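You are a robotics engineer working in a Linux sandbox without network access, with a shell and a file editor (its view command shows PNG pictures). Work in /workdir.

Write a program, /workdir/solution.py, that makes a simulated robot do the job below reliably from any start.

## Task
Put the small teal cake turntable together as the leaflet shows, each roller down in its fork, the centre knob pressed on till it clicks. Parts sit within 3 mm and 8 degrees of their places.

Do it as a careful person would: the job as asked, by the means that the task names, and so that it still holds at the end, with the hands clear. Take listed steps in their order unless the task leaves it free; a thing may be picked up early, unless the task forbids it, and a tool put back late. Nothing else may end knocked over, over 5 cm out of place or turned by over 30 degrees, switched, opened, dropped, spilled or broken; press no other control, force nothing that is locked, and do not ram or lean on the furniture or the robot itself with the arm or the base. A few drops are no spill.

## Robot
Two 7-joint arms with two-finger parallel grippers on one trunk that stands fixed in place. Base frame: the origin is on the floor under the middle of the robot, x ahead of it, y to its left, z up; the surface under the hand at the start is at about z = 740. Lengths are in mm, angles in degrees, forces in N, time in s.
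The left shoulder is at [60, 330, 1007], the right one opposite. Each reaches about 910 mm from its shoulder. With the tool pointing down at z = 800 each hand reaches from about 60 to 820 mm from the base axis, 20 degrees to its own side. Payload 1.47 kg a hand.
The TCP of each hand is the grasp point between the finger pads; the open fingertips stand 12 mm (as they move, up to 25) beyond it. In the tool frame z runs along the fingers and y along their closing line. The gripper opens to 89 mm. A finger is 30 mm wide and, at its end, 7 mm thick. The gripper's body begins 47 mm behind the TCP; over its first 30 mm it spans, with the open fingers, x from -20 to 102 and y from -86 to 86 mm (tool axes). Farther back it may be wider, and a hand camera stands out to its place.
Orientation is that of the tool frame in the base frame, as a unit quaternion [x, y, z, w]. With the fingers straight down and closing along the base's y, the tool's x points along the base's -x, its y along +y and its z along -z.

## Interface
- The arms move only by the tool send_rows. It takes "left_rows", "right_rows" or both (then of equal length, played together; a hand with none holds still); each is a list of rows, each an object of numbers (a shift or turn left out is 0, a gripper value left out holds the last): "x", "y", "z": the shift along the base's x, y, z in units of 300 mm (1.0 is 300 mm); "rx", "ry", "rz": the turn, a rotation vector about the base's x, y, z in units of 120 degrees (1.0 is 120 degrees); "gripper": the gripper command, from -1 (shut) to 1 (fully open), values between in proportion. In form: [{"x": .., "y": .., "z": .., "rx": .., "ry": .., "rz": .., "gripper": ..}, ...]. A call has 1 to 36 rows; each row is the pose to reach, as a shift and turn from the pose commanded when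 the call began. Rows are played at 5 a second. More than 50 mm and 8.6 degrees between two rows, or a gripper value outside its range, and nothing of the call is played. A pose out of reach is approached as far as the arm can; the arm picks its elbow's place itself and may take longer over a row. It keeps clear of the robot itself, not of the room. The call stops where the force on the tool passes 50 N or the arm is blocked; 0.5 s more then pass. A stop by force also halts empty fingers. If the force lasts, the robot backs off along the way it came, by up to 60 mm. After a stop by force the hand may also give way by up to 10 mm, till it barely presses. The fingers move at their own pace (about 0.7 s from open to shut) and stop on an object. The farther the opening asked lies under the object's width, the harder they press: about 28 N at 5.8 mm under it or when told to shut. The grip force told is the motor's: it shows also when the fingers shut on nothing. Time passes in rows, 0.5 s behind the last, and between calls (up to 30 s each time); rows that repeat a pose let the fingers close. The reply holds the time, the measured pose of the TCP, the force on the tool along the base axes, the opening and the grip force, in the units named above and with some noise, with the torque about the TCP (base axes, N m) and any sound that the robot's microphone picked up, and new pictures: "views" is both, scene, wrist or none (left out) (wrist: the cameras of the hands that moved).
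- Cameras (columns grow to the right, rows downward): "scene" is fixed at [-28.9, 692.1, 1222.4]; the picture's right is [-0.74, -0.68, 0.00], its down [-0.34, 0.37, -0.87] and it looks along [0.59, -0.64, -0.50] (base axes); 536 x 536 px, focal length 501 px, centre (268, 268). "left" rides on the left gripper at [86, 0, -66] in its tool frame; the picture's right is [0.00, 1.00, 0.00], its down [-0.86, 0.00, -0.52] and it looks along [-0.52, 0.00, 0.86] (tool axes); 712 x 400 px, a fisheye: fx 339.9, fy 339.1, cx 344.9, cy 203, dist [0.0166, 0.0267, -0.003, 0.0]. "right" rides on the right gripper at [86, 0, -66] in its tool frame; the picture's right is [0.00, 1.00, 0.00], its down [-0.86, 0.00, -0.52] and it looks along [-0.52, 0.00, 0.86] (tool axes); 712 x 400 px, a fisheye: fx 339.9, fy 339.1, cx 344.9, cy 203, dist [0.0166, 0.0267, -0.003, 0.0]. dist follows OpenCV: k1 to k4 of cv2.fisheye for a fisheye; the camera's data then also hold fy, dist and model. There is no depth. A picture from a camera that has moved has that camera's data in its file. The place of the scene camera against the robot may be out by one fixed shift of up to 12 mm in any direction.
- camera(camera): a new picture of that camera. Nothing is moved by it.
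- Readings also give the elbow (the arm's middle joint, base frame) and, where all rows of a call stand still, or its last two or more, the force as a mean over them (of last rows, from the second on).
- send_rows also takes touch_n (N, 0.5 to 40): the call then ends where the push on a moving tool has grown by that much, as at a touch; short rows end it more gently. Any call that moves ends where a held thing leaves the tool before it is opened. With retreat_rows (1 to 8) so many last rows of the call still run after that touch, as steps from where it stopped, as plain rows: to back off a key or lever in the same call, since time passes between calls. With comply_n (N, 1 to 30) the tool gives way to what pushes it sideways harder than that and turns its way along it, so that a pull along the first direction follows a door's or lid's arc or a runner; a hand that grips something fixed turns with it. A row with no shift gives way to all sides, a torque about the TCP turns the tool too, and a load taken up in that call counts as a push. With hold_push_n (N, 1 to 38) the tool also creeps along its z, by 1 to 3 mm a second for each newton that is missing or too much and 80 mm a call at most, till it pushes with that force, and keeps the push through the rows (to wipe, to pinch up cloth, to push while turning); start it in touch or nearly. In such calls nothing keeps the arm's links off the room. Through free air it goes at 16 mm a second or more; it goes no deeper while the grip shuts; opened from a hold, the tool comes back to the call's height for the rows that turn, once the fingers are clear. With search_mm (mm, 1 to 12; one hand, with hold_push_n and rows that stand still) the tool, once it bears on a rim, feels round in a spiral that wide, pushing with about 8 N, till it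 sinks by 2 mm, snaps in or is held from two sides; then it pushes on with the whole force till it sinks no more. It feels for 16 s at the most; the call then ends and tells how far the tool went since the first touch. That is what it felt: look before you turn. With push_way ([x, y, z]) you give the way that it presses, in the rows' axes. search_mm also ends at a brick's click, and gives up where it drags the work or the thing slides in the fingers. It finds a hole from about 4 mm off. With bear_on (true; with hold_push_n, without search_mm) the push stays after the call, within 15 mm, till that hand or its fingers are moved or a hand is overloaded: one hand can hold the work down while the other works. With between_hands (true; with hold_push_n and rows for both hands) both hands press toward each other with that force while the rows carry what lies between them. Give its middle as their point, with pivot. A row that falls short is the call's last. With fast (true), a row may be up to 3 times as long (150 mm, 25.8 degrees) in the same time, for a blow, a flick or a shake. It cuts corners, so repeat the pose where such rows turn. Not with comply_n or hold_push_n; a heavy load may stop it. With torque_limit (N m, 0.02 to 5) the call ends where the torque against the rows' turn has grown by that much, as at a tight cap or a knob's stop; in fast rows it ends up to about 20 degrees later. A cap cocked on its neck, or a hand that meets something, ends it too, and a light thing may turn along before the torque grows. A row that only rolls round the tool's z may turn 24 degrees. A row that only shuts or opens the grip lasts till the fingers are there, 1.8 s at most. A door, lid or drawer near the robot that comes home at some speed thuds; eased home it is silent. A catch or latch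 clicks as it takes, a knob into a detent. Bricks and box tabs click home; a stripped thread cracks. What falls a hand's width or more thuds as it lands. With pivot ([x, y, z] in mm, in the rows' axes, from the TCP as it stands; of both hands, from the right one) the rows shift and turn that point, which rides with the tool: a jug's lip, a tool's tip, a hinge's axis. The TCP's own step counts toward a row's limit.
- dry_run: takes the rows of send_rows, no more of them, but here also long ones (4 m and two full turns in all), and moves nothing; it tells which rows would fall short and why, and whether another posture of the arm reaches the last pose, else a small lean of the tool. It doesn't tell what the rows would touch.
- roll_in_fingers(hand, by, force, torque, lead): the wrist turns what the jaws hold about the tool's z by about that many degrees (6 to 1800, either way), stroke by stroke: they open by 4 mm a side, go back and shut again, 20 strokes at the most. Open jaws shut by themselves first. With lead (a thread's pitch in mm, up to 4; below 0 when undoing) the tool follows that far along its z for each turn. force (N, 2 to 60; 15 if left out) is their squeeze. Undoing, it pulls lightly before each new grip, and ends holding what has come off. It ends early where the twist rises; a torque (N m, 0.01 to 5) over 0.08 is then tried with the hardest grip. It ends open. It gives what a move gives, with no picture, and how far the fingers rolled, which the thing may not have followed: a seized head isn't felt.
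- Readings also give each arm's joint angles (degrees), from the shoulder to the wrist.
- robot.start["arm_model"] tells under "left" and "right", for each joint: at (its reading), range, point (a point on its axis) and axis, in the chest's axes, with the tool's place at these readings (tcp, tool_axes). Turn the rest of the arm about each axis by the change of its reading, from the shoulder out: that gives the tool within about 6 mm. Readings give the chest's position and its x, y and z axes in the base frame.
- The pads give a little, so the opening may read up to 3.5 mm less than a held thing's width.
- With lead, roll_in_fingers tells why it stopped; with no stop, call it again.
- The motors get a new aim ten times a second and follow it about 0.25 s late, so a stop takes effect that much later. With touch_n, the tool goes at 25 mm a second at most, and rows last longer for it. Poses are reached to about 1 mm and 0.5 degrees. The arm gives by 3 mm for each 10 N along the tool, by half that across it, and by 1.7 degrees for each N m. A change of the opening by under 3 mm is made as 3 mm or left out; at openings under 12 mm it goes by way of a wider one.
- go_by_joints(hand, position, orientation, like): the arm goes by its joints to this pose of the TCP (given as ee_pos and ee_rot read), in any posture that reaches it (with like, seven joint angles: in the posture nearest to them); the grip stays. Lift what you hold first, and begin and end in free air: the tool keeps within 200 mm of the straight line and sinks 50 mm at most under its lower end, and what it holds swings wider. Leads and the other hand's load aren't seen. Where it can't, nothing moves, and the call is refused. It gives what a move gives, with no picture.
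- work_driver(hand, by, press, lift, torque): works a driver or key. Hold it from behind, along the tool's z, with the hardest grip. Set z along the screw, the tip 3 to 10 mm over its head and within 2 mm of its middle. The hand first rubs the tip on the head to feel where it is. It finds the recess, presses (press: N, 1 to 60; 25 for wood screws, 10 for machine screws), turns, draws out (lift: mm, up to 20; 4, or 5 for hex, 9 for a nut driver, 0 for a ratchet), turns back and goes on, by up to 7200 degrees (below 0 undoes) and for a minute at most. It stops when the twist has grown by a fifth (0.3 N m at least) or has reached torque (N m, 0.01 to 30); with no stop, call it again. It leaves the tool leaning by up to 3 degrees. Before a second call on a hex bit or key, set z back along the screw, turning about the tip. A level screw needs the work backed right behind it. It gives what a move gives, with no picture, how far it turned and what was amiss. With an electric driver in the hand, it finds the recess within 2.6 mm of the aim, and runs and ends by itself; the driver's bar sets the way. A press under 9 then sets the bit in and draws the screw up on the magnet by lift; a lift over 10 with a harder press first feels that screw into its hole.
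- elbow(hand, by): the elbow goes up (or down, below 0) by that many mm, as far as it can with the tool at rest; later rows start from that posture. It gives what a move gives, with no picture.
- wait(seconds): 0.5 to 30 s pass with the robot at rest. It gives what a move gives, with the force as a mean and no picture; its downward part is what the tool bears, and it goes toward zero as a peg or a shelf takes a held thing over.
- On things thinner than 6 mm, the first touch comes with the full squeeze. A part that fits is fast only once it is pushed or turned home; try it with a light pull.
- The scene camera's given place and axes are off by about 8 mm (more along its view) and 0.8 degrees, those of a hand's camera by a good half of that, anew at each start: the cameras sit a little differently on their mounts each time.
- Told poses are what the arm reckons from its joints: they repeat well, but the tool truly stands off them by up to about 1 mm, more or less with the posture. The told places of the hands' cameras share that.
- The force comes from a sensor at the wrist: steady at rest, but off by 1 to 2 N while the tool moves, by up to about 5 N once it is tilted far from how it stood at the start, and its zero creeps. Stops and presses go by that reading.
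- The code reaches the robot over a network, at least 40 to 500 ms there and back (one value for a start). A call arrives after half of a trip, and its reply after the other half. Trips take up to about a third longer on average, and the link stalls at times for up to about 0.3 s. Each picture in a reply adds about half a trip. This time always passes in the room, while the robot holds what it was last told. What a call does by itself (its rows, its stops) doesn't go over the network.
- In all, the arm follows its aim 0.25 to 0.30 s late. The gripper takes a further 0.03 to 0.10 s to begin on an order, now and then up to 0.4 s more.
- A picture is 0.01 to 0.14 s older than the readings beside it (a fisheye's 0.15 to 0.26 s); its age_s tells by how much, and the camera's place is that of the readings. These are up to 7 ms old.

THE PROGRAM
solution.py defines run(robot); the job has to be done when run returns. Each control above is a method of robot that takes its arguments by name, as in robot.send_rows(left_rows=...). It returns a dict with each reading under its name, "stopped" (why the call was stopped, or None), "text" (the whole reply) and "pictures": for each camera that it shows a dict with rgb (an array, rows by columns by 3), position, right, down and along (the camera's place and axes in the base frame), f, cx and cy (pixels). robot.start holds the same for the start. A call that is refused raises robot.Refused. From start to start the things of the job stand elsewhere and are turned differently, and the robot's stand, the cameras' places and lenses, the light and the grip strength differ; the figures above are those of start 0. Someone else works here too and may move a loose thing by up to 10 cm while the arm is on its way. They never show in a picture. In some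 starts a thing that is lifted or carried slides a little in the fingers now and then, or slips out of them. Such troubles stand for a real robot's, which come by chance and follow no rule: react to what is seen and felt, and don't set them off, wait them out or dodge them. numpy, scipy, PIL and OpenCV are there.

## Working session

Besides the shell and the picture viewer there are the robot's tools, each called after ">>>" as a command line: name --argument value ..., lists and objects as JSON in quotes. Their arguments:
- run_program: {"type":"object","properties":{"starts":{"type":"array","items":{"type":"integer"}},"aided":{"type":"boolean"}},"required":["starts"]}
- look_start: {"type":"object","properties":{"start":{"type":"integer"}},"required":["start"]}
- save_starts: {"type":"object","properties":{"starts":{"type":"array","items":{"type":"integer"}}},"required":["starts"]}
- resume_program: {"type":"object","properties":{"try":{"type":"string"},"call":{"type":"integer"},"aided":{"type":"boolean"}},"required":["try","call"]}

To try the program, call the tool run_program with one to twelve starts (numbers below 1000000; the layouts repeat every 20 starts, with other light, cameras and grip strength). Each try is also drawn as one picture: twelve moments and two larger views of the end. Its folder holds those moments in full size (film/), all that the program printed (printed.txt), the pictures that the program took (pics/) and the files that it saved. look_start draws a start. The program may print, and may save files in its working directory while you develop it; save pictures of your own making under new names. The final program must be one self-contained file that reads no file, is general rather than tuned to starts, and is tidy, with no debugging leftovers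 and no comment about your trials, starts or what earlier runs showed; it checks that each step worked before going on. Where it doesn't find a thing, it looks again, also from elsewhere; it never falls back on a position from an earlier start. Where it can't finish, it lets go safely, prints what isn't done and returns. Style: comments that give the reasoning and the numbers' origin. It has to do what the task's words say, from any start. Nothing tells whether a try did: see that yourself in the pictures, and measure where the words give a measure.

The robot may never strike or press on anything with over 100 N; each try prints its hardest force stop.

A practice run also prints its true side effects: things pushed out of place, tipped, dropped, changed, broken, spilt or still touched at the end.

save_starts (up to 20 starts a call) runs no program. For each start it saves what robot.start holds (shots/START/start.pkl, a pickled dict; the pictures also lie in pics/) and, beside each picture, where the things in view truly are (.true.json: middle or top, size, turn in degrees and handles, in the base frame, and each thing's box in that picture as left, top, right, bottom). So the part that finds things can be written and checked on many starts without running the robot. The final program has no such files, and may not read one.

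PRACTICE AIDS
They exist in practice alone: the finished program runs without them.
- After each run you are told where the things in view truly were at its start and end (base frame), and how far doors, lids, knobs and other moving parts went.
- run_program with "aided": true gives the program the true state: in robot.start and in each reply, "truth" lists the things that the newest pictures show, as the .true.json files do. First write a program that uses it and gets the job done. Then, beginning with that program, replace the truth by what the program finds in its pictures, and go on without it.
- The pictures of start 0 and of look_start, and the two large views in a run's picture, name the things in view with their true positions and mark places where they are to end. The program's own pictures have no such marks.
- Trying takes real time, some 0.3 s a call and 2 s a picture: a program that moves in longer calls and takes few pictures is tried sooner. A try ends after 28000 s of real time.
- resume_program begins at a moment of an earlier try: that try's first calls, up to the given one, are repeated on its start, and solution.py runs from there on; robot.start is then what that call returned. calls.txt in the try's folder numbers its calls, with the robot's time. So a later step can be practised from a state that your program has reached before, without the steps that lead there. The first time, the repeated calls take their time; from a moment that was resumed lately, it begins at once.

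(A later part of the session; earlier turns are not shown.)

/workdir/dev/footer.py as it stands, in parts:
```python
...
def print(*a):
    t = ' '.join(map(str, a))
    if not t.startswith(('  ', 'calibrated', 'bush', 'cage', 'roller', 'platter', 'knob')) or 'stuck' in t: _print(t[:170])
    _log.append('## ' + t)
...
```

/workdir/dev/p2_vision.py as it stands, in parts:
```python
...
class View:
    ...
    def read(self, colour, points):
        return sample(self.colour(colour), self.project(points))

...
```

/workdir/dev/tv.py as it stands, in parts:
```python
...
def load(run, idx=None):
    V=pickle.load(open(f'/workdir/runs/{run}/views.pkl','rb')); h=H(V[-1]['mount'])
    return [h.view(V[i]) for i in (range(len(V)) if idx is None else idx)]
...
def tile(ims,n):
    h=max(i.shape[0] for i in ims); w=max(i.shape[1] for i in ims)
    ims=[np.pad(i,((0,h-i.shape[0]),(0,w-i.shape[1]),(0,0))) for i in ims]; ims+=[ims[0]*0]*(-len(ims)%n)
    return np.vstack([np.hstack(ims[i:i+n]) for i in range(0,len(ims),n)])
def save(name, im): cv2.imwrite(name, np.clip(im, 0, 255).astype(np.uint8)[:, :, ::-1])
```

```bash
cd /workdir && cat dev/tv.py; ls runs | tail -20; grep -n '^##' runs/021_start3/log.txt | cut -c1-170 | head -230
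```

```text
import pickle, types, time, json, glob
exec(open('/workdir/dev/p1_head.py').read()+open('/workdir/dev/p2_vision.py').read())
np.set_printoptions(precision=2,suppress=True,linewidth=170)
class H:
    def __init__(s,mount=None): s.mount=np.zeros(6) if mount is None else np.array(mount,float)
    def view(s,p):
        s.pose=Pose(p['tcp'],Rotation.from_quat(p['quat']).as_matrix()); s.opening=p['w']; return View(p,s)
def load(run, idx=None):
    V=pickle.load(open(f'/workdir/runs/{run}/views.pkl','rb')); h=H(V[-1]['mount'])
    return [h.view(V[i]) for i in (range(len(V)) if idx is None else idx)]
def show(p): return f'[{p.place[0]:.1f} {p.place[1]:.1f} {p.place[2]:.1f} tilt {p.tilt:.0f} to {bearing(p.axis):.0f} yaw {p.yaw:.0f}]'
def truth(s):
    T={}
    for c in ['scene','left','right']:
        for t in json.load(open(f'/workdir/shots/{s}/pics/000_{c}.true.json'))['things']: T[(t['name'],tuple(t['centre']))]=t
    return list(T.values())
def overlay(v,shape,pose,k=3,pad=15,size=None,window=3,marks=True):
    im=cv2.resize(255*(v.rgb/255)**0.7,None,fx=k,fy=k,interpolation=cv2.INTER_CUBIC); im=np.clip(im,0,255).astype(np.uint8)
    fr=cv2.resize(v.free,None,fx=k,fy=k)<.5; im[fr]=im[fr]*0.7+np.array([0,0,60])
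    allp=[]
    for pts,n,c in shape.outline(v,pose):
        uv=v.project(pose(pts)); allp.append(uv)
        if marks:
            for u in uv: cv2.circle(im,tuple(((u+.5)*k-.5).round().astype(int)),1,(255,0,0),-1)
    pts,n,px,_=find_edges(v,shape,pose,window)
    if marks:
        for u in px: cv2.circle(im,tuple(((u+.5)*k-.5).round().astype(int)),1,(0,255,0),-1)
    allp=np.vstack(allp); c=(allp.min(0)+allp.max(0))/2*k
    if size is None: size=((allp.max(0)-allp.min(0)+2*pad)*k).astype(int)
    return cv2.getRectSubPix(im,(int(size[0]),int(size[1])),tuple(float(round(x)) for x in c))
def tile(ims,n):
    h=max(i.shape[0] for i in ims); w=max(i.shape[1] for i in ims)
    ims=[np.pad(i,((0,h-i.shape[0]),(0,w-i.shape[1]),(0,0))) for i in ims]; ims+=[ims[0]*0]*(-len(ims)%n)
    return np.vstack([np.hstack(ims[i:i+n]) for i in range(0,len(ims),n)])
def save(name, im): cv2.imwrite(name, np.clip(im, 0, 255).astype(np.uint8)[:, :, ::-1])
018_start5
018_start6
018_start7
018_start8
018_start9
019_start10
019_start11
019_start12
019_start13
019_start14
019_start15
019_start16
019_start17
019_start18
019_start19
020_start0
021_start1
021_start2
021_start3
021_start4
23:## calibrated [-0.69  5.77 -2.16 -0.23  0.2   0.01] [474.2 161.5 760.3 tilt 0 to 0 yaw 0] 0.01
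45:## calibrated [ 1.82  2.85 -3.43 -0.24  0.27 -0.03] [461.8 259.8 760.4 tilt 0 to 0 yaw 0] 0.93
50:##   follow foot [-0.  0. -0.] 0.99
51:##   on spindle? bush [0. 0. 0.] 0 0.0
52:## bush  96
115:## Trying again, as the bush is nowhere to be seen.
120:##   follow foot [ 0.1 -0.  -0. ] 0.95
121:##   on spindle? bush [-0.   0.   2.3] 0 0.0
122:## bush  271
180:## Trying again, as the bush is nowhere to be seen.
187:##   follow foot [-0.1 -0.2 -0. ] 1.0
188:##   on spindle? bush [0. 0. 0.] 0 0.0
189:## bush  441
239:## Trying again, as the bush is nowhere to be seen.
244:##   follow foot [ 0.2  0.3 -0. ] 0.99
245:##   on spindle? bush [0.  0.  1.4] 0 0.0
246:## bush  578
304:## Trying again, as the bush is nowhere to be seen.
311:##   follow foot [-0.3 -0.1 -0. ] 0.95
312:##   on spindle? bush [0. 0. 0.] 0 0.0
313:## bush  744
375:## Trying again, as the bush is nowhere to be seen.
382:##   follow foot [ 0.1 -0.1 -0. ] 1.0
383:##   on spindle? bush [0. 0. 0.] 0 0.0
384:## bush  925
413:##   found bush [338.3 192.3 749.6 tilt 0 to -97 yaw 0]
414:##   grip 0 yaw -10 lean 0 [ 0.   0.  18.5]
417:##   last look [ 0.4 -0.1 -0. ] 0.95
421:##   gripped 22.0 [ 0.7 -0.2 -0. ]
425:##   hold [-0.4 -0.3  0.1] 3.3 1.0 1.0
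426:##   follow foot [-0.   0.2 -0. ] 0.9
429:##   lowered [ 0.2 -0.  -0.3] [1.6 2.1 3.1]
436:##   follow foot [ 0.1 -0.1 -0. ] 0.99
437:##   on spindle? bush [ 0.  -0.2  0.4] 0 0.67
438:##   on spindle? cage [ 0.5  0.2 13. ] 34 0.07
439:## cage  1025
444:##   found cage [446.2 -40.3 749.1 tilt 0 to -179 yaw 20]
445:##   grip 0 yaw 20 lean 0 [ 0.   0.  22.2]
448:##   last look [-0.   0.1  0. ] 0.88
452:##   gripped 35.6 [0.6 0.4 0.1]
456:##   hold [ 0.3 -0.3 -0.6] 0.1 0.87 0.88
457:##   follow foot [-0.2  0.  -0. ] 0.67
459:##   lowered [ 0.4 -0.1 14.5] [ 0.4  0.2 -1. ]
464:##   pressed -2.2 [ 0.7  0.1 -2.1] False
471:##   follow foot [0.3 0.1 0. ] 0.57
472:##   on spindle? cage [ 0.5 -1.   0.3] 49 0.83
473:##   in fork? [-0.8 -0.6 -6.9] 1 0.1
474:##   in fork? [-0.2  0.4  0.6] 1 0.17
475:##   in fork? [-1.2 -0.1  7.1] 3 0.11
476:##   in fork? [0.2 1.4 5.2] 2 0.09
477:##   in fork? [ 2.  -1.6  0.4] 2 0.23
478:## roller  1072
483:##   found roller [609.8 359.8 759.1 tilt 90 to 2 yaw 2]
484:##   grip 14 yaw 2 lean 0 [ 0.   0.  19.5]
487:##   last look [-0.1 -0.2 -0. ] 1.0
491:##   gripped 22.0 [-0.6  0.2 -0.3]
495:##   hold [ 0.2 -0.3  0.3] 0.4 0.6 0.6
496:##   follow foot [-0.2 -0.  -0. ] 0.57
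498:##   lowered [-0.4  0.2  3. ] [ 0.3  0.1 -0.2]
507:##   follow foot [ 0.3 -0.2  0. ] 0.59
508:##   on spindle? cage [ 0.5 -1.   0.2] 49 0.83
509:##   in fork? [-0.4  0.2 -0.2] 0 0.69
510:##   in fork? [-0.1  0.3  0.9] 1 0.17
511:##   in fork? [-1.2 -0.1  7.1] 3 0.09
512:##   in fork? [0.2 1.7 4.7] 2 0.06
513:##   in fork? [ 1.9 -1.5  0.2] 2 0.23
514:## roller  1116
519:##   found roller [606.7 413.5 759.1 tilt 90 to 3 yaw 3]
520:##   grip 11 yaw 183 lean 0 [ 7.  -0.  19.5]
523:##   last look [0.1 0.2 0. ] 1.0
527:##   gripped 22.0 [ 0.2 -0.3  0.3]
531:##   hold [0.2 0.2 0.3] 0.6 0.9 0.9
532:##   follow foot [-0.2 -0.2 -0. ] 0.58
534:##   lowered [-0.2 -0.   2.7] [ 0.5  0.4 -0.2]
541:##   follow foot [-0.1  0.2 -0. ] 0.6
542:##   on spindle? cage [ 0.6 -1.   0.2] 50 0.82
543:##   in fork? [-0.3 -0.1 -0. ] 0 0.71
544:##   in fork? [-0.6  0.4 -0.8] 0 0.83
545:##   in fork? [-1.1  0.1  7.3] 2 0.06
546:##   in fork? [0.2 1.7 5. ] 2 0.03
547:##   in fork? [ 1.9 -1.6  0.3] 2 0.2
548:## roller  1158
552:## Trying again, as the arm fell short.
559:##   follow foot [ 0.1  0.3 -0. ] 0.53
560:##   on spindle? cage [ 0.6 -0.9 -0.2] 50 0.77
561:##   in fork? [ 0.2  0.4 -0.8] 1 0.87
562:##   in fork? [-0.2 -0.1 -0.8] 0 0.79
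563:##   in fork? [-1.2 -1.   0.9] 1 0.19
564:##   in fork? [0.6 1.6 4.5] 2 0.06
565:##   in fork? [ 1.6 -0.2  6.2] 4 0.0
566:## roller  1183
572:##   found roller [665.7 389.3 759.1 tilt 90 to 2 yaw 2]
573:##   grip 94 yaw 2 lean 0 [-7.   0.  19.5]
576:##   last look [-0.1 -0.1 -0. ] 0.96
580:##   gripped 22.0 [-0.8 -1.   0.4]
584:##   hold [-0.6 -0.2 -0.7] 0.8 0.95 0.9
585:##   follow foot [-0.9 -0.7  0. ] 0.37
587:##   lowered [ 0.1 -0.5 17.4] [-0.4  0.8  3.1]
590:##   hold [-0.6 -0.5 -0.8] 0.6 0.7 0.7
591:##   follow foot [0.2 0.7 0. ] 0.4
593:##   lowered [ 0.1 -0.1 17.2] [-0.7  0.7  3.6]
594:## Trying again, as the roller does not go in.
604:##   follow foot [ 0.1 -0.7 -0. ] 0.58
605:##   on spindle? cage [ 0.8 -0.8 -0.5] 50 0.79
606:##   in fork? [-0.4  0.2 -0.9] 0 0.76
607:##   in fork? [-0.8 -0.2 -0.2] 3 0.86
608:##   in fork? [1.1 1.  3.6] 1 0.21
609:##   in fork? [ 0.1 -0.   5.3] 1 0.06
610:##   in fork? [-0.2  0.3 -1.8] 1 0.0
611:## roller  1238
616:##   found roller [387.2 108.7 754.3 tilt 88 to -8 yaw -8]
617:##   grip 1 yaw -8 lean -2 [ 0.   0.  19.3]
620:##   last look [-0.2 -0.1 -0. ] 0.98
623:## Trying again, as the fingers met something beside the roller.
629:##   follow foot [ 0.2  0.1 -0. ] 0.59
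630:##   on spindle? cage [ 0.7 -0.8 -0.5] 50 0.79
631:##   in fork? [-0.2  0.1 -1.2] 0 0.71
632:##   in fork? [-0.7  0.4 -1.2] 0 0.69
633:##   in fork? [-1.  -0.2  5.8] 2 0.11
634:##   in fork? [0.4 1.5 5.3] 2 0.09
635:##   in fork? [ 2.1 -1.6  0.1] 2 0.2
636:## roller  1264
641:##   found roller [387.5 109.0 751.1 tilt 90 to -9 yaw -9]
642:##   grip 3 yaw -9 lean 0 [ 0.   0.  19.5]
645:##   last look [ 1.7 -0.   0. ] 0.92
648:## Trying again, as the fingers met something beside the roller.
654:##   follow foot [ 0. -0. -0.] 0.56
655:##   on spindle? cage [ 0.6 -0.9 -0. ] 50 0.77
656:##   in fork? [ 0.1  0.4 -0.7] 1 0.87
657:##   in fork? [-0.1 -0.2 -0.6] 0 0.79
658:##   in fork? [-1.6 -1.1  0.5] 1 0.16
659:##   in fork? [0.9 1.9 4.1] 2 0.06
660:##   in fork? [ 1.9 -0.4  6.7] 4 0.0
661:## roller  1291
666:##   found roller [387.9 109.5 751.1 tilt 90 to -7 yaw -7]
667:##   grip 7 yaw 173 lean 0 [ 0.   0.  19.5]
670:##   last look [-1.9  0.2  0. ] 0.92
673:## Trying again, as the fingers met something beside the roller.
679:##   follow foot [-0.2 -0.1 -0. ] 0.59
680:##   on spindle? cage [ 0.8 -0.8 -0.4] 50 0.79
681:##   in fork? [-0.3  0.3 -0.9] 0 0.69
682:##   in fork? [-0.8 -0.2 -0.2] 3 0.83
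683:##   in fork? [1.2 0.9 3.7] 1 0.18
684:##   in fork? [ 0.2 -0.3  5.8] 1 0.06
685:##   in fork? [-0.2  0.4 -1.7] 1 0.0
686:## roller  1320
691:##   found roller [388.1 109.2 751.1 tilt 90 to -8 yaw -8]
692:##   grip 1 yaw -8 lean 0 [ 0.   0.  19.5]
695:##   last look [ 1.6 -0.4  0. ] 0.98
698:## Trying again, as the fingers met something beside the roller.
704:##   follow foot [ 0.3  0.2 -0. ] 0.57
705:##   on spindle? cage [ 0.6 -0.8 -0.4] 50 0.78
706:##   in fork? [-0.1  0.1 -0.9] 0 0.74
707:##   in fork? [-0.6  0.5 -1. ] 1 0.76
708:##   in fork? [-1.1 -0.1  6.1] 2 0.08
709:##   in fork? [0.1 1.2 5.4] 2 0.09
710:##   in fork? [ 2.1 -1.6  0.1] 2 0.19
711:## roller  1346
716:##   found roller [388.4 109.3 751.1 tilt 90 to -8 yaw -8]
717:##   grip 3 yaw -8 lean 0 [ 0.   0.  19.5]
720:##   last look [ 1.9 -0.4  0. ] 0.92
723:## Trying again, as the fingers met something beside the roller.
729:##   follow foot [-0.1  0.3 -0. ] 0.55
730:##   on spindle? cage [ 0.7 -1.   0. ] 50 0.78
731:##   in fork? [ 0.1  0.2 -0.6] 1 0.8
732:##   in fork? [-0.1 -0.3 -0.6] 0 0.83
733:##   in fork? [-1.2 -0.9  1.2] 1 0.19
734:##   in fork? [0.7 1.6 4.4] 1 0.06
735:##   in fork? [1.4 0.2 6.4] 3 0.03
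736:## roller  1373
741:##   found roller [389.2 109.7 751.1 tilt 90 to -6 yaw -6]
742:##   grip 7 yaw 174 lean 0 [ 0.   0.  19.5]
745:##   last look [-2.5  0.3  0. ] 0.98
748:## Trying again, as the fingers met something beside the roller.
754:##   follow foot [-0.2 -0.3 -0. ] 0.59
755:##   on spindle? cage [ 0.6 -0.9 -0. ] 50 0.79
756:##   in fork? [-0.3  0.1 -0.3] 0 0.69
757:##   in fork? [-0.7 -0.5  0.2] 1 0.83
758:##   in fork? [1.2 0.9 3.9] 1 0.17
759:##   in fork? [ 0.3 -0.7  4.6] 1 0.0
760:##   in fork? [-0.2  0.4 -1.2] 0 0.0
761:## roller  1402
766:##   found roller [389.0 109.4 754.2 tilt 88 to -9 yaw -9]
767:##   grip 1 yaw -9 lean -2 [ 0.   0.  19.3]
770:##   last look [-0.3  0.1 -0. ] 1.0
773:## Trying again, as the fingers met something beside the roller.
779:##   follow foot [ 0.1  0.1 -0. ] 0.59
780:##   on spindle? cage [ 0.6 -0.9 -0.1] 50 0.81
781:##   in fork? [-0.1 -0.  -0.7] 0 0.8
782:##   in fork? [-0.6  0.5 -0.9] 0 0.79
783:##   in fork? [-1.4 -0.1  7. ] 3 0.09
784:##   in fork? [0.1 1.4 5.3] 2 0.06
785:##   in fork? [ 2.1 -1.6  0.2] 2 0.2
786:## roller  1429
791:##   found roller [389.1 109.3 751.1 tilt 90 to -8 yaw -8]
792:##   grip 3 yaw -8 lean 0 [ 0.   0.  19.5]
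795:##   last look [ 1.7 -0.3  0. ] 1.0
798:## Trying again, as the fingers met something beside the roller.
804:##   follow foot [ 0.1  0.1 -0. ] 0.56
805:##   on spindle? cage [ 0.6 -0.9 -0.1] 50 0.77
806:##   in fork? [ 0.3  0.1 -0.3] 1 0.83
807:##   in fork? [-0.2 -0.3 -0.6] 0 0.69
808:##   in fork? [-1.6 -1.   0.9] 2 0.16
809:##   in fork? [0.8 1.6 3.9] 2 0.06
810:##   in fork? [ 2.1 -0.3  5.9] 4 0.0
811:## roller  1456
816:##   found roller [389.5 109.7 751.1 tilt 90 to -7 yaw -7]
817:##   grip 7 yaw 173 lean 0 [ 0.   0.  19.5]
820:##   last look [-1.8  0.4  0. ] 0.92
823:## Trying again, as the fingers met something beside the roller.
829:##   follow foot [-0.2 -0.2 -0. ] 0.6
830:##   on spindle? cage [ 0.7 -0.9 -0.2] 50 0.81
831:##   in fork? [-0.4  0.2 -0.6] 0 0.79
832:##   in fork? [-0.8 -0.2 -0.1] 2 0.9
833:##   in fork? [1.3 1.  4. ] 1 0.17
834:##   in fork? [ 0.2 -0.6  3.8] 1 0.0
835:##   in fork? [-0.2  0.4 -1.4] 0 0.0
836:## roller  1486
841:##   found roller [389.7 109.6 751.1 tilt 90 to -9 yaw -9]
842:##   grip 1 yaw -9 lean 0 [ 0.   0.  19.5]
845:##   last look [ 1.5 -0.4  0. ] 0.98
848:## Trying again, as the fingers met something beside the roller.
854:##   follow foot [ 0.2  0.1 -0. ] 0.59
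855:##   on spindle? cage [ 0.6 -0.9 -0.1] 50 0.81
856:##   in fork? [-0.2  0.  -0.6] 0 0.78
857:##   in fork? [-0.6  0.6 -0.7] 0 0.72
858:##   in fork? [-1.3 -0.1  6.8] 3 0.11
859:##   in fork? [0.4 1.3 5.6] 2 0.09
860:##   in fork? [ 2.  -1.7  0.1] 2 0.2
861:## roller  1513
```

```bash
cd /workdir && sed -n 548,650p runs/021_start3/log.txt | cut -c1-260; ls runs/021_start3; cat runs/021_start3/printed.txt | tail -30
```

```text
## roller  1158
1162.8 l n17  at [639.6 385.  844.5] yaw 10 lean 12 f [ 0.3  0.2 -0.2] w 88.8 j [125, -37, -123, 110, -47, 44, -145] 
    view 208
1167.1 l n10  at [644.5 400.2 844.9] yaw -28 lean 12 f [ 0.6  0.2 -0.4] w 88.8 j [110, -82, -87, 103, -83, 79, -175] left hand out of reach, approached as far as the arm can: row 7 (row 7: joint 7 at its end (1 is at the shoulder); short by 2.0 mm and 5.0 degr
## Trying again, as the arm fell short.
1171.8 l n16  at [370.3 301.3 970.1] yaw -28 lean 12 f [ 0.3  0.3 -0.3] w 88.8 j [79, -82, -51, 149, -57, 91, -154] 
1173.9 l n0 {'hand': 'left', 'position': [420.0, 400.0, 970.0], 'orientation': [-0.13002950065171942, 0.9876721143508956, -0.011376107230962204, -0.0864101132863835], 'like': [43, -18, -50, 126, -13, 76, -165]} at [420.2 399.9 970.5] yaw 15 lean -10 f [-0.2  0
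1177.4 l n14  at [463.9 231.9 897.7] yaw 95 lean -0 f [ 0.1  0.4 -0.3] w 88.8 j [40, -6, -26, 135, -3, 50, -70] 
    view 209
1181.5 l n10  at [484.3 244.1 897.8] yaw 145 lean -0 f [ 0.2  0.2 -0.4] w 88.8 j [36, -2, -24, 131, -1, 51, -23] 
    view 210
##   follow foot [ 0.1  0.3 -0. ] 0.53
##   on spindle? cage [ 0.6 -0.9 -0.2] 50 0.77
##   in fork? [ 0.2  0.4 -0.8] 1 0.87
##   in fork? [-0.2 -0.1 -0.8] 0 0.79
##   in fork? [-1.2 -1.   0.9] 1 0.19
##   in fork? [0.6 1.6 4.5] 2 0.06
##   in fork? [ 1.6 -0.2  6.2] 4 0.0
## roller  1183
1189.3 l n22  at [574.9 385.2 843.9] yaw 10 lean 12 f [-0.1  0.5 -0.1] w 88.8 j [104, -43, -103, 123, -60, 49, -136] 
1191.0 l n5  at [639.7 385.  845.2] yaw 10 lean 12 f [ 0.2  0.3 -0.3] w 88.8 j [117, -49, -110, 108, -61, 54, -138] 
    view 211
1194.5 l n10  at [644.3 401.3 844.5] yaw -28 lean 12 f [ 0.1  0.4 -0.7] w 88.8 j [110, -82, -87, 102, -82, 79, -176] left hand out of reach, approached as far as the arm can: row 7 (row 7: joint 7 at its end (1 is at the shoulder); short by 2.0 mm and 5.0 degr
    view 212
##   found roller [665.7 389.3 759.1 tilt 90 to 2 yaw 2]
##   grip 94 yaw 2 lean 0 [-7.   0.  19.5]
1199.6 l n8  at [658.2 385.8 807.3] yaw 9 lean -0 f [ 0.1  0.3 -0.3] w 31.6 j [124, -78, -95, 89, -79, 87, -138] 
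    view 213
##   last look [-0.1 -0.1 -0. ] 0.96
1201.9 l n1  at [658.5 386.4 800.9] yaw 7 lean 0 f [ 0.3  0.4 -0.2] w 31.6 j [124, -78, -95, 90, -79, 86, -141] 
1203.8 l n6 {'touch_n': 6} at [657.9 388.1 777.7] yaw 5 lean 0 f [0.4 0.  0.2] w 31.6 j [123, -80, -97, 90, -81, 84, -143] 
1205.4 l n1  at [657.8 388.  779. ] yaw 5 lean 0 f [ 0.2  0.2 -0.2] w 22.0 j [123, -80, -96, 90, -81, 84, -143] 
##   gripped 22.0 [-0.8 -1.   0.4]
1206.5 l n2  at [658.2 387.4 794.9] yaw 5 lean 0 f [ 0.3  0.4 -0.5] w 22.0 j [123, -79, -95, 90, -79, 85, -143] 
1210.2 l n15  at [404.  245.  838.4] yaw 15 lean -0 f [ 0.1  0.2 -0.4] w 22.0 j [101, -74, -78, 144, -71, 84, -100] 
    view 214
##   hold [-0.6 -0.2 -0.7] 0.8 0.95 0.9
##   follow foot [-0.9 -0.7  0. ] 0.37
1215.5 l n19 {'touch_n': 6} at [403.8 243.6 808.8] yaw 15 lean 0 f [-0.4  0.8  3.1] w 22.0 j [101, -73, -84, 145, -75, 80, -99] stopped in row 16 (left hand): the force on the tool changed by as much as was asked; the commanded pose now lies on the row's line,
##   lowered [ 0.1 -0.5 17.4] [-0.4  0.8  3.1]
1217.2 l n5  at [403.5 243.9 837.2] yaw 14 lean -0 f [ 0.3  0.2 -0.4] w 22.0 j [100, -72, -79, 144, -70, 82, -101] 
    view 215
##   hold [-0.6 -0.5 -0.8] 0.6 0.7 0.7
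##   follow foot [0.2 0.7 0. ] 0.4
1222.4 l n19 {'touch_n': 6} at [404.  244.6 808.6] yaw 14 lean -0 f [-0.7  0.7  3.6] w 22.0 j [101, -73, -84, 145, -75, 80, -101] stopped in row 16 (left hand): the force on the tool changed by as much as was asked; the commanded pose now lies on the row's lin
##   lowered [ 0.1 -0.1 17.2] [-0.7  0.7  3.6]
## Trying again, as the roller does not go in.
1223.5 l n2  at [404.3 245.3 822.2] yaw 14 lean -0 f [ 0.3  0.2 -0.5] w 22.0 j [100, -72, -82, 145, -73, 80, -101] 
1226.0 l n9  at [379.7 114.1 784.5] yaw -10 lean 0 f [-0.1 -1.2  2.6] w 22.0 j [127, -72, -90, 140, -79, 76, -105] 
1227.1 l n5 {'touch_n': 4} at [379.5 115.  782.8] yaw -10 lean 0 f [ 0.2  0.2 -0.3] w 22.0 j [127, -72, -91, 140, -79, 76, -104] stopped in row 2 (left hand): the force on the tool changed by as much as was asked; the commanded pose now lies on the row's line,
1228.2 l n1  at [379.9 116.2 782.8] yaw -10 lean 0 f [ 0.3  0.2 -0.3] w 30.0 j [127, -72, -90, 140, -79, 76, -105] 
1229.7 l n4  at [379.6 116.  845.4] yaw -10 lean 0 f [ 0.5  0.1 -0.4] w 30.0 j [125, -70, -80, 138, -70, 81, -107] 
1232.8 l n10  at [433.6 257.7 898.3] yaw 5 lean 0 f [ 0.3  0.  -0.4] w 88.4 j [102, -72, -71, 136, -64, 90, -115] 
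    view 216
1236.8 l n10  at [445.6 237.5 897.7] yaw 55 lean 0 f [ 0.2  0.5 -0.3] w 88.4 j [104, -62, -74, 133, -60, 82, -66] 
    view 217
##   follow foot [ 0.1 -0.7 -0. ] 0.58
##   on spindle? cage [ 0.8 -0.8 -0.5] 50 0.79
##   in fork? [-0.4  0.2 -0.9] 0 0.76
##   in fork? [-0.8 -0.2 -0.2] 3 0.86
##   in fork? [1.1 1.  3.6] 1 0.21
##   in fork? [ 0.1 -0.   5.3] 1 0.06
##   in fork? [-0.2  0.3 -1.8] 1 0.0
## roller  1238
1241.3 l n10  at [381.4 108.7 852.3] yaw 40 lean 0 f [ 0.2  0.4 -0.1] w 88.4 j [125, -60, -81, 137, -63, 75, -60] 
    view 218
1245.4 l n10  at [379.5 115.4 852.2] yaw -10 lean -0 f [ 0.2  0.3 -0.3] w 88.4 j [125, -68, -79, 138, -68, 81, -107] 
    view 219
##   found roller [387.2 108.7 754.3 tilt 88 to -8 yaw -8]
##   grip 1 yaw -8 lean -2 [ 0.   0.  19.3]
1250.4 l n7  at [387.1 108.7 801.3] yaw -8 lean -0 f [ 0.2  0.5 -0.2] w 32.4 j [128, -68, -89, 138, -74, 75, -104] 
    view 220
##   last look [-0.2 -0.1 -0. ] 0.98
1252.6 l n1  at [387.4 108.4 797. ] yaw -8 lean 0 f [-0.1  1.1  2.3] w 32.4 j [128, -70, -89, 138, -75, 75, -104] 
1253.8 l n6 {'touch_n': 6} at [386.9 108.1 796.3] yaw -8 lean 0 f [-0.6  1.2  2. ] w 32.4 j [129, -69, -89, 138, -75, 75, -104] stopped in row 3 (left hand): the force on the tool changed by as much as was asked; the commanded pose now lies on the row's line, 
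## Trying again, as the fingers met something beside the roller.
1255.3 l n4  at [386.5 108.9 844.2] yaw -8 lean -0 f [ 0.4  0.4 -0.4] w 32.4 j [126, -67, -82, 136, -68, 79, -106] 
1258.4 l n10  at [438.7 243.6 898. ] yaw 35 lean -0 f [ 0.2  0.4 -0.3] w 88.4 j [103, -65, -73, 134, -61, 84, -85] 
    view 221
1262.5 l n10  at [459.5 231.4 897.5] yaw 85 lean -0 f [ 0.2  0.4 -0.3] w 88.4 j [105, -55, -78, 131, -56, 76, -39] 
    view 222
##   follow foot [ 0.2  0.1 -0. ] 0.59
##   on spindle? cage [ 0.7 -0.8 -0.5] 50 0.79
##   in fork? [-0.2  0.1 -1.2] 0 0.71
##   in fork? [-0.7  0.4 -1.2] 0 0.69
##   in fork? [-1.  -0.2  5.8] 2 0.11
##   in fork? [0.4 1.5 5.3] 2 0.09
##   in fork? [ 2.1 -1.6  0.1] 2 0.2
## roller  1264
1267.0 l n10  at [384.5 101.3 844. ] yaw 70 lean 0 f [ 0.2  0.5 -0.4] w 88.4 j [126, -53, -84, 137, -60, 67, -32] 
    view 223
1271.0 l n10  at [379.7 106.8 842.9] yaw 20 lean -0 f [ 0.4  0.3 -0.3] w 88.4 j [125, -61, -82, 138, -65, 74, -78] 
    view 224
##   found roller [387.5 109.0 751.1 tilt 90 to -9 yaw -9]
##   grip 3 yaw -9 lean 0 [ 0.   0.  19.5]
1276.0 l n8  at [386.9 108.7 798.7] yaw -8 lean 0 f [-0.1  0.7  0. ] w 32.0 j [128, -66, -90, 138, -74, 73, -105] 
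    view 225
##   last look [ 1.7 -0.   0. ] 0.92
1278.4 l n1  at [387.8 107.2 796.3] yaw -9 lean 0 f [-3.2 -0.2  6.9] w 32.8 j [129, -68, -90, 138, -74, 73, -105] 
1279.7 l n6 {'touch_n': 6} at [387.4 105.5 794.7] yaw -9 lean 0 f [ 0.2  0.5 -0.2] w 32.0 j [129, -68, -90, 138, -75, 73, -105] stopped in row 3 (left hand): the force on the tool changed by as much as was asked; the commanded pose now lies on the row's line, 
## Trying again, as the fingers met something beside the roller.
1281.1 l n4  at [387.4 105.1 846. ] yaw -9 lean 0 f [ 0.2  0.3 -0.3] w 32.0 j [126, -66, -82, 136, -68, 78, -107] 
1285.8 l n17  at [464.4 231.9 897.6] yaw 95 lean -0 f [ 0.2  0.4 -0.2] w 88.8 j [105, -52, -79, 130, -54, 74, -31] 
calls.txt
film
film.png
log.txt
pics
printed.txt
solution.py
views.pkl
Trying again, as the bush is nowhere to be seen.
Trying again, as the bush is nowhere to be seen.
Trying again, as the bush is nowhere to be seen.
Trying again, as the bush is nowhere to be seen.
Trying again, as the bush is nowhere to be seen.
Trying again, as the arm fell short.
Trying again, as the roller does not go in.
Trying again, as the fingers met something beside the roller.
Trying again, as the fingers met something beside the roller.
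Trying again, as the fingers met something beside the roller.
Trying again, as the fingers met something beside the roller.
Trying again, as the fingers met something beside the roller.
Trying again, as the fingers met something beside the roller.
Trying again, as the fingers met something beside the roller.
Trying again, as the fingers met something beside the roller.
Trying again, as the fingers met something beside the roller.
Trying again, as the fingers met something beside the roller.
Trying again, as the fingers met something beside the roller.
Not fitted: roller, platter, knob (it has been tried often enough).
```

View /workdir/runs/021_start3/film.png

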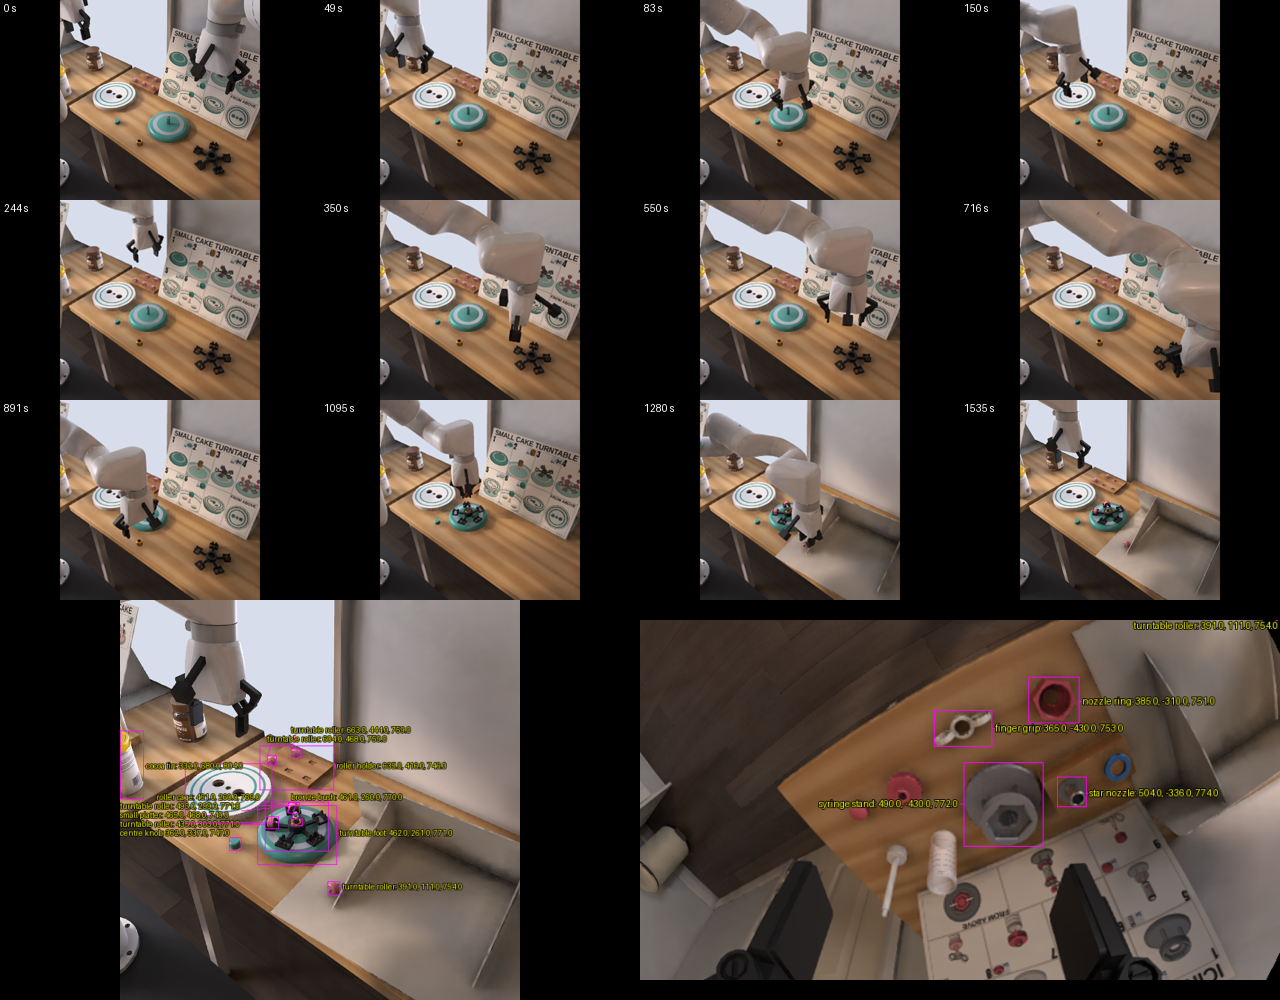

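```bash
cd /workdir && for s in 1 2 4; do echo == $s; grep -o ' j \[[^]]*\]' runs/021_start$s/log.txt | awk 'NR%6==0' | tr -d '\n' | cut -c1-1500; echo; done; python3 - <<'E'
import pickle
s=pickle.load(open('/workdir/shots/3/start.pkl','rb'))
import json
print(json.dumps(s['arm_model']['left'])[:2500])
E
```

```text
== 1
 j [59, 4, -25, 111, 10, 72, -134] j [61, 31, -40, 103, 9, 53, -90] j [67, 14, -23, 112, 6, 56, -134] j [53, 4, -22, 123, 2, 53, -80] j [57, 24, -22, 109, 12, 49, -81] j [16, 14, -10, 110, 3, 56, -125] j [-4, 17, -5, 106, 2, 57, -125] j [35, 24, 2, 108, -1, 49, -13] j [18, 31, -18, 86, 10, 65, -23] j [27, 24, 22, 98, -10, 60, -62] j [-7, 34, -7, 81, 4, 66, -19] j [23, 41, 43, 80, -28, 70, -152] j [-4, 19, 28, 106, -10, 58, -147] j [26, 41, 18, 70, -12, 70, -96] j [3, 26, 37, 111, -21, 50, -139] j [3, 33, 36, 110, -27, 46, -146] j [4, -32, 1, 145, 1, 66, -175] j [50, 52, -8, 72, -6, 42, -140] j [48, 26, -26, 118, -7, 28, -119] j [48, 22, -26, 117, -9, 33, -118] j [35, 31, -17, 105, 12, 46, -129] j [37, 19, -17, 105, 7, 57, -128] j [1, 47, 3, 80, -3, 53, -173] j [14, 32, 2, 94, -1, 55, -134] j [-9, 45, 11, 80, -9, 56, -175] j [13, 26, 2, 112, -1, 42, -63] j [-36, 88, 92, 68, -95, 86, -139] j [-40, 80, 94, 101, -71, 98, 57] j [54, 22, -36, 104, 15, 58, -134] j [-22, 49, 22, 79, -20, 55, -174] j [7, 27, 20, 104, -11, 51, -82] j [-23, 54, 29, 72, -29, 51, -169] j [22, 47, 21, 80, -27, 62, -48] j [52, 28, -36, 96, 19, 62, -75] j [53, 47, -25, 87, 23, 52, -78] j [52, 42, -41, 89, 30, 61, -36] j [10, 32, -30, 108, 51, 71, -143] j [21, 44, -18, 83, 41, 81, -141] j [59, 30, -13, 107, 9, 44, -129] j [40, 30, -23, 105, 15, 49, -131] j [39, 30, -22, 105, 15, 48, -130]

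== 2
 j [58, 4, -23, 111, 10, 72, -134] j [68, 28, -34, 104, 5, 56, -76] j [54, 2, -41, 126, 1, 53, -133] j [59, 32, -48, 107, 30, 54, -98] j [60, -13, -20, 140, -6, 52, -131] j [60, 40, -23, 74, 16, 70, -89] j [66, 19, -12, 103, 5, 58, -73] j [60, 39, 14, 77, -23, 65, -90] j [29, 25, -14, 107, 8, 49, -24] j [37, 28, 8, 90, -4, 62, -128] j [37, 26, -24, 107, 13, 50, -28] j [53, -17, -32, 142, -11, 52, -56] j [41, 23, 25, 106, -20, 44, -144] j [26, -15, -32, 140, -10, 52, -54] j [27, 22, -12, 111, 6, 48, -163] j [35, 21, -5, 111, 2, 48, -161] j [48, 18, -16, 106, 6, 57, -81] j [51, 52, -1, 73, -10, 49, -121] j [43, 25, -10, 117, -8, 34, -110] j [19, 32, -18, 95, 11, 55, -113] j [-4, 36, 9, 96, -7, 48, -172] j [18, 14, 16, 112, -5, 55, -124] j [-16, 39, 17, 96, -14, 48, -173] j [18, 18, 17, 106, -6, 57, -72] j [-23, 41, 24, 104, -43, 17, -150] j [36, 38, 24, 100, -42, 65, -38] j [72, 24, -27, 110, 14, 49, -26] j [64, 26, -17, 113, 12, 42, -81] j [54, 19, -22, 106, 8, 57, -82] j [-28, 41, 25, 94, -22, 49, -174] j [-2, -32, 6, 145, 4, 66, -96] j [-46, 32, 40, 114, -33, 20, -175] j [-12, 24, 39, 123, -52, 18, -136] j [42, -18, -48, 127, -12, 76, -165] j [29, 19, -48, 133, 64, 57, -138] j [40, 40, -27, 91, 46, 81, -144] j [77, 13, -38, 137, 14, 35, -152] j [68, 29, -41, 111, 25, 49, -136] j [67, 29, -39, 112, 25, 48, -136]

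== 4
 j [58, 4, -23, 112, 10, 72, -134] j [52, 15, -18, 120, -10, 50, -69] j [41, 45, -14, 83, 12, 54, -126] j [43, 20, -16, 125, 10, 36, -130] j [48, 33, 2, 89, -1, 58, -124] j [51, 38, -2, 80, 1, 62, -66] j [48, 39, -5, 95, 4, 46, -64] j [40, 12, -13, 124, 4, 44, -66] j [-6, 36, 12, 95, -10, 50, -175] j [10, 19, 11, 124, -6, 37, -95] j [-21, 38, 25, 94, -19, 52, -174] j [8, 11, 16, 136, -6, 34, -19] j [-54, 89, 98, 91, -90, 86, -176] j [-39, 81, 100, 135, -99, 103, -61] j [56, 4, -27, 125, 2, 52, -132] j [33, 45, -46, 103, 52, 41, -44] j [64, 17, -36, 122, 31, 41, -78] j [-32, 43, 33, 97, -34, 31, -170] j [25, 52, 27, 75, -38, 72, -38] j [56, 13, -30, 115, 8, 54, -28] j [48, 42, -12, 91, 11, 48, -68] j [52, 8, -23, 120, 4, 53, -82] j [43, 18, -38, 138, 140, 9, -130] j [33, 24, -22, 109, 41, 73, -140] j [60, 14, -14, 134, 6, 33, -129] j [49, 17, -22, 124, 10, 41, -130] j [50, 4, -21, 124, 2, 52, -132]

{"at": [-62.33, -23.59, 26.97, 121.06, 10.57, 80.37, 140.72], "range": [[-175.0, 175.0], [-116.0, 118.0], [-175.0, 175.0], [-3.0, 181.0], [-175.0, 175.0], [-95.0, 178.0], [-175.0, 175.0]], "point": [[60.0, 330.0, 0.0], [60.0, 330.0, 0.0], [5.5, 226.1, 268.5], [46.5, 253.1, 287.2], [327.4, 463.1, 305.1], [327.4, 463.1, 305.1], [386.3, 511.1, 208.1]], "axis": [[0.0, 0.0, -1.0], [-0.8856, 0.4644, 0.0], [0.1859, 0.3544, -0.9164], [-0.5963, 0.782, 0.1815], [-0.7649, -0.6221, 0.1673], [-0.6309, 0.7759, 0.0007], [0.0004, -0.0006, 1.0]], "slides": [false, false, false, false, false, false, false], "tcp": [386.3, 511.2, 58.3], "tool_axes": [[-1.0, 0.0029, 0.0004], [0.0029, 1.0, 0.0006], [-0.0004, 0.0006, -1.0]]}
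```

```bash
cd /workdir; sed -n 478,548p runs/021_start3/log.txt | grep -v '^##   \(in fork\|on sp\|follow\)' | cut -c1-200; cat > dev/t12.py <<'E'
exec(open('/workdir/dev/tv.py').read())
V=pickle.load(open('/workdir/runs/021_start3/views.pkl','rb'))
ims=[]
for i in range(198,218):
    im=cv2.resize(V[i]['rgb'],None,fx=.5,fy=.5); im=(255*(im/255.)**.7).astype(np.uint8).copy(); cv2.putText(im,f"{i} {V[i]['time']:.0f}",(5,20),0,.6,(255,255,0),2); ims.append(im)
save('/tmp/a.png',tile(ims,4))
E
python3 dev/t12.py
```

```text
## roller  1072
1075.3 l n11  at [588.3 342.2 845. ] yaw 40 lean 12 f [ 0.3  0.1 -0.2] w 88.8 j [-4, 15, 5, 122, -16, 34, -127] 
    view 196
1079.4 l n10  at [583.3 364.1 844.9] yaw -10 lean 12 f [ 0.4  0.1 -0.1] w 88.8 j [-58, 23, 54, 125, -28, 33, -175] 
    view 197
##   found roller [609.8 359.8 759.1 tilt 90 to 2 yaw 2]
##   grip 14 yaw 2 lean 0 [ 0.   0.  19.5]
1083.8 l n6  at [610.  359.3 806.6] yaw 2 lean -0 f [ 0.3  0.  -0.1] w 32.0 j [-44, 37, 46, 107, -34, 51, -159] 
    view 198
##   last look [-0.1 -0.2 -0. ] 1.0
1086.1 l n1  at [610.1 359.4 800.9] yaw 2 lean 0 f [ 0.4  0.3 -0.2] w 32.0 j [-43, 37, 46, 107, -34, 50, -159] 
1088.0 l n6 {'touch_n': 6} at [609.5 359.9 778.6] yaw 2 lean -0 f [ 0.3  0.3 -0.1] w 32.0 j [-42, 40, 44, 107, -36, 48, -158] 
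1089.6 l n1  at [609.1 359.8 778.3] yaw 2 lean -0 f [ 0.4  0.2 -0.3] w 22.0 j [-42, 40, 44, 107, -36, 48, -158] 
##   gripped 22.0 [-0.6  0.2 -0.3]
1090.7 l n2  at [609.6 359.3 794.5] yaw 2 lean -0 f [ 0.2  0.1 -0.5] w 22.0 j [-43, 38, 45, 107, -35, 50, -158] 
1094.2 l n14  at [495.7 297.5 836.9] yaw 49 lean 0 f [ 0.2  0.2 -0.5] w 22.0 j [-51, 10, 56, 134, -12, 41, -118] 
    view 199
##   hold [ 0.2 -0.3  0.3] 0.4 0.6 0.6
1100.0 l n19 {'touch_n': 6} at [495.3 298.1 793.4] yaw 50 lean 0 f [ 0.3  0.1 -0.2] w 22.0 j [-46, 17, 49, 135, -23, 36, -110] 
##   lowered [-0.4  0.2  3. ] [ 0.3  0.1 -0.2]
1101.1 l n1  at [495.3 298.1 793.4] yaw 50 lean 0 f [ 0.4  0.1 -0.2] w 30.0 j [-46, 17, 49, 135, -23, 36, -110] 
1102.6 l n4  at [495.7 298.4 844.9] yaw 50 lean 0 f [ 0.5  0.1 -0.5] w 30.0 j [-52, 8, 56, 134, -10, 42, -119] 
1105.5 l n11  at [369.5 299.8 970.1] yaw 50 lean 0 f [ 0.3  0.2 -0.4] w 30.0 j [-40, -42, 38, 144, 25, 72, -148] 
1108.1 l n0 {'hand': 'left', 'position': [420.0, 400.0, 970.0], 'orientation': [-0.13002950065171942, 0.9876721143508956, -0.011376107230962204, -0.0864101132863835], 'like': [43, -18, -50, 126, -13, 
1111.2 l n10  at [438.9 244.1 898.3] yaw 35 lean -0 f [ 0.3  0.3 -0.3] w 88.4 j [46, -12, -32, 140, -8, 50, -126] 
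    view 200
1115.3 l n10  at [459.2 232.4 897.6] yaw 85 lean 0 f [ 0.3  0.2 -0.2] w 88.4 j [41, -7, -27, 136, -4, 50, -78] 
    view 201
## roller  1116
1120.5 l n13  at [603.  406.9 848.2] yaw 65 lean 0 f [ 0.3  0.1 -0.3] w 88.4 j [21, 26, -32, 108, 17, 51, -134] 
    view 202
1124.5 l n10  at [610.5 406.5 849.3] yaw 115 lean 0 f [ 0.2  0.4 -0.2] w 88.4 j [28, 30, -41, 105, 24, 54, -89] 
    view 203
##   found roller [606.7 413.5 759.1 tilt 90 to 3 yaw 3]
##   grip 11 yaw 183 lean 0 [ 7.  -0.  19.5]
1131.6 l n17  at [599.5 413.3 805.6] yaw 183 lean 0 f [ 0.1  0.3 -0.9] w 32.4 j [33, 37, -48, 108, 35, 51, -29] 
    view 204
##   last look [0.1 0.2 0. ] 1.0
1133.8 l n1  at [599.6 412.9 801.1] yaw 183 lean -0 f [ 0.3  0.2 -0.2] w 32.4 j [33, 37, -47, 108, 36, 50, -29] 
1135.7 l n6 {'touch_n': 6} at [599.9 413.  778.7] yaw 183 lean -0 f [ 0.3  0.3 -0.3] w 32.4 j [32, 40, -45, 108, 38, 48, -30] 
1137.3 l n1  at [600.  413.  778.9] yaw 183 lean -0 f [ 0.3  0.3 -0.2] w 22.0 j [32, 40, -45, 108, 38, 48, -30] 
##   gripped 22.0 [ 0.2 -0.3  0.3]
1138.4 l n2  at [600.2 413.5 795.9] yaw 183 lean -0 f [ 0.2  0.2 -0.5] w 22.0 j [33, 38, -48, 108, 37, 50, -30] 
1141.5 l n12  at [431.5 309.  838. ] yaw 121 lean 0 f [ 0.4  0.1 -0.4] w 22.0 j [58, -10, -55, 147, -13, 40, -46] 
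    view 205
##   hold [0.2 0.2 0.3] 0.6 0.9 0.9
1147.4 l n19 {'touch_n': 6} at [431.5 308.6 793.9] yaw 122 lean 0 f [ 0.5  0.4 -0.2] w 22.0 j [60, 2, -57, 149, 4, 30, -58] 
##   lowered [-0.2 -0.   2.7] [ 0.5  0.4 -0.2]
1148.5 l n1  at [431.4 308.6 793.9] yaw 122 lean 0 f [ 0.3  0.2 -0.3] w 30.0 j [60, 2, -57, 149, 4, 30, -58] 
1150.0 l n4  at [432.1 308.6 844.9] yaw 122 lean -0 f [ 0.3  0.1 -0.5] w 30.0 j [56, -11, -54, 146, -14, 41, -45] 
1152.8 l n8  at [459.2 231.7 897.9] yaw 85 lean 0 f [ 0.3  0.2 -0.2] w 88.8 j [69, -10, -54, 136, -11, 51, -72] 
    view 206
1157.0 l n10  at [439.2 243.3 897.6] yaw 35 lean -0 f [ 0.3  0.1 -0.2] w 88.8 j [74, -20, -59, 139, -21, 53, -115] 
    view 207
## roller  1158
```

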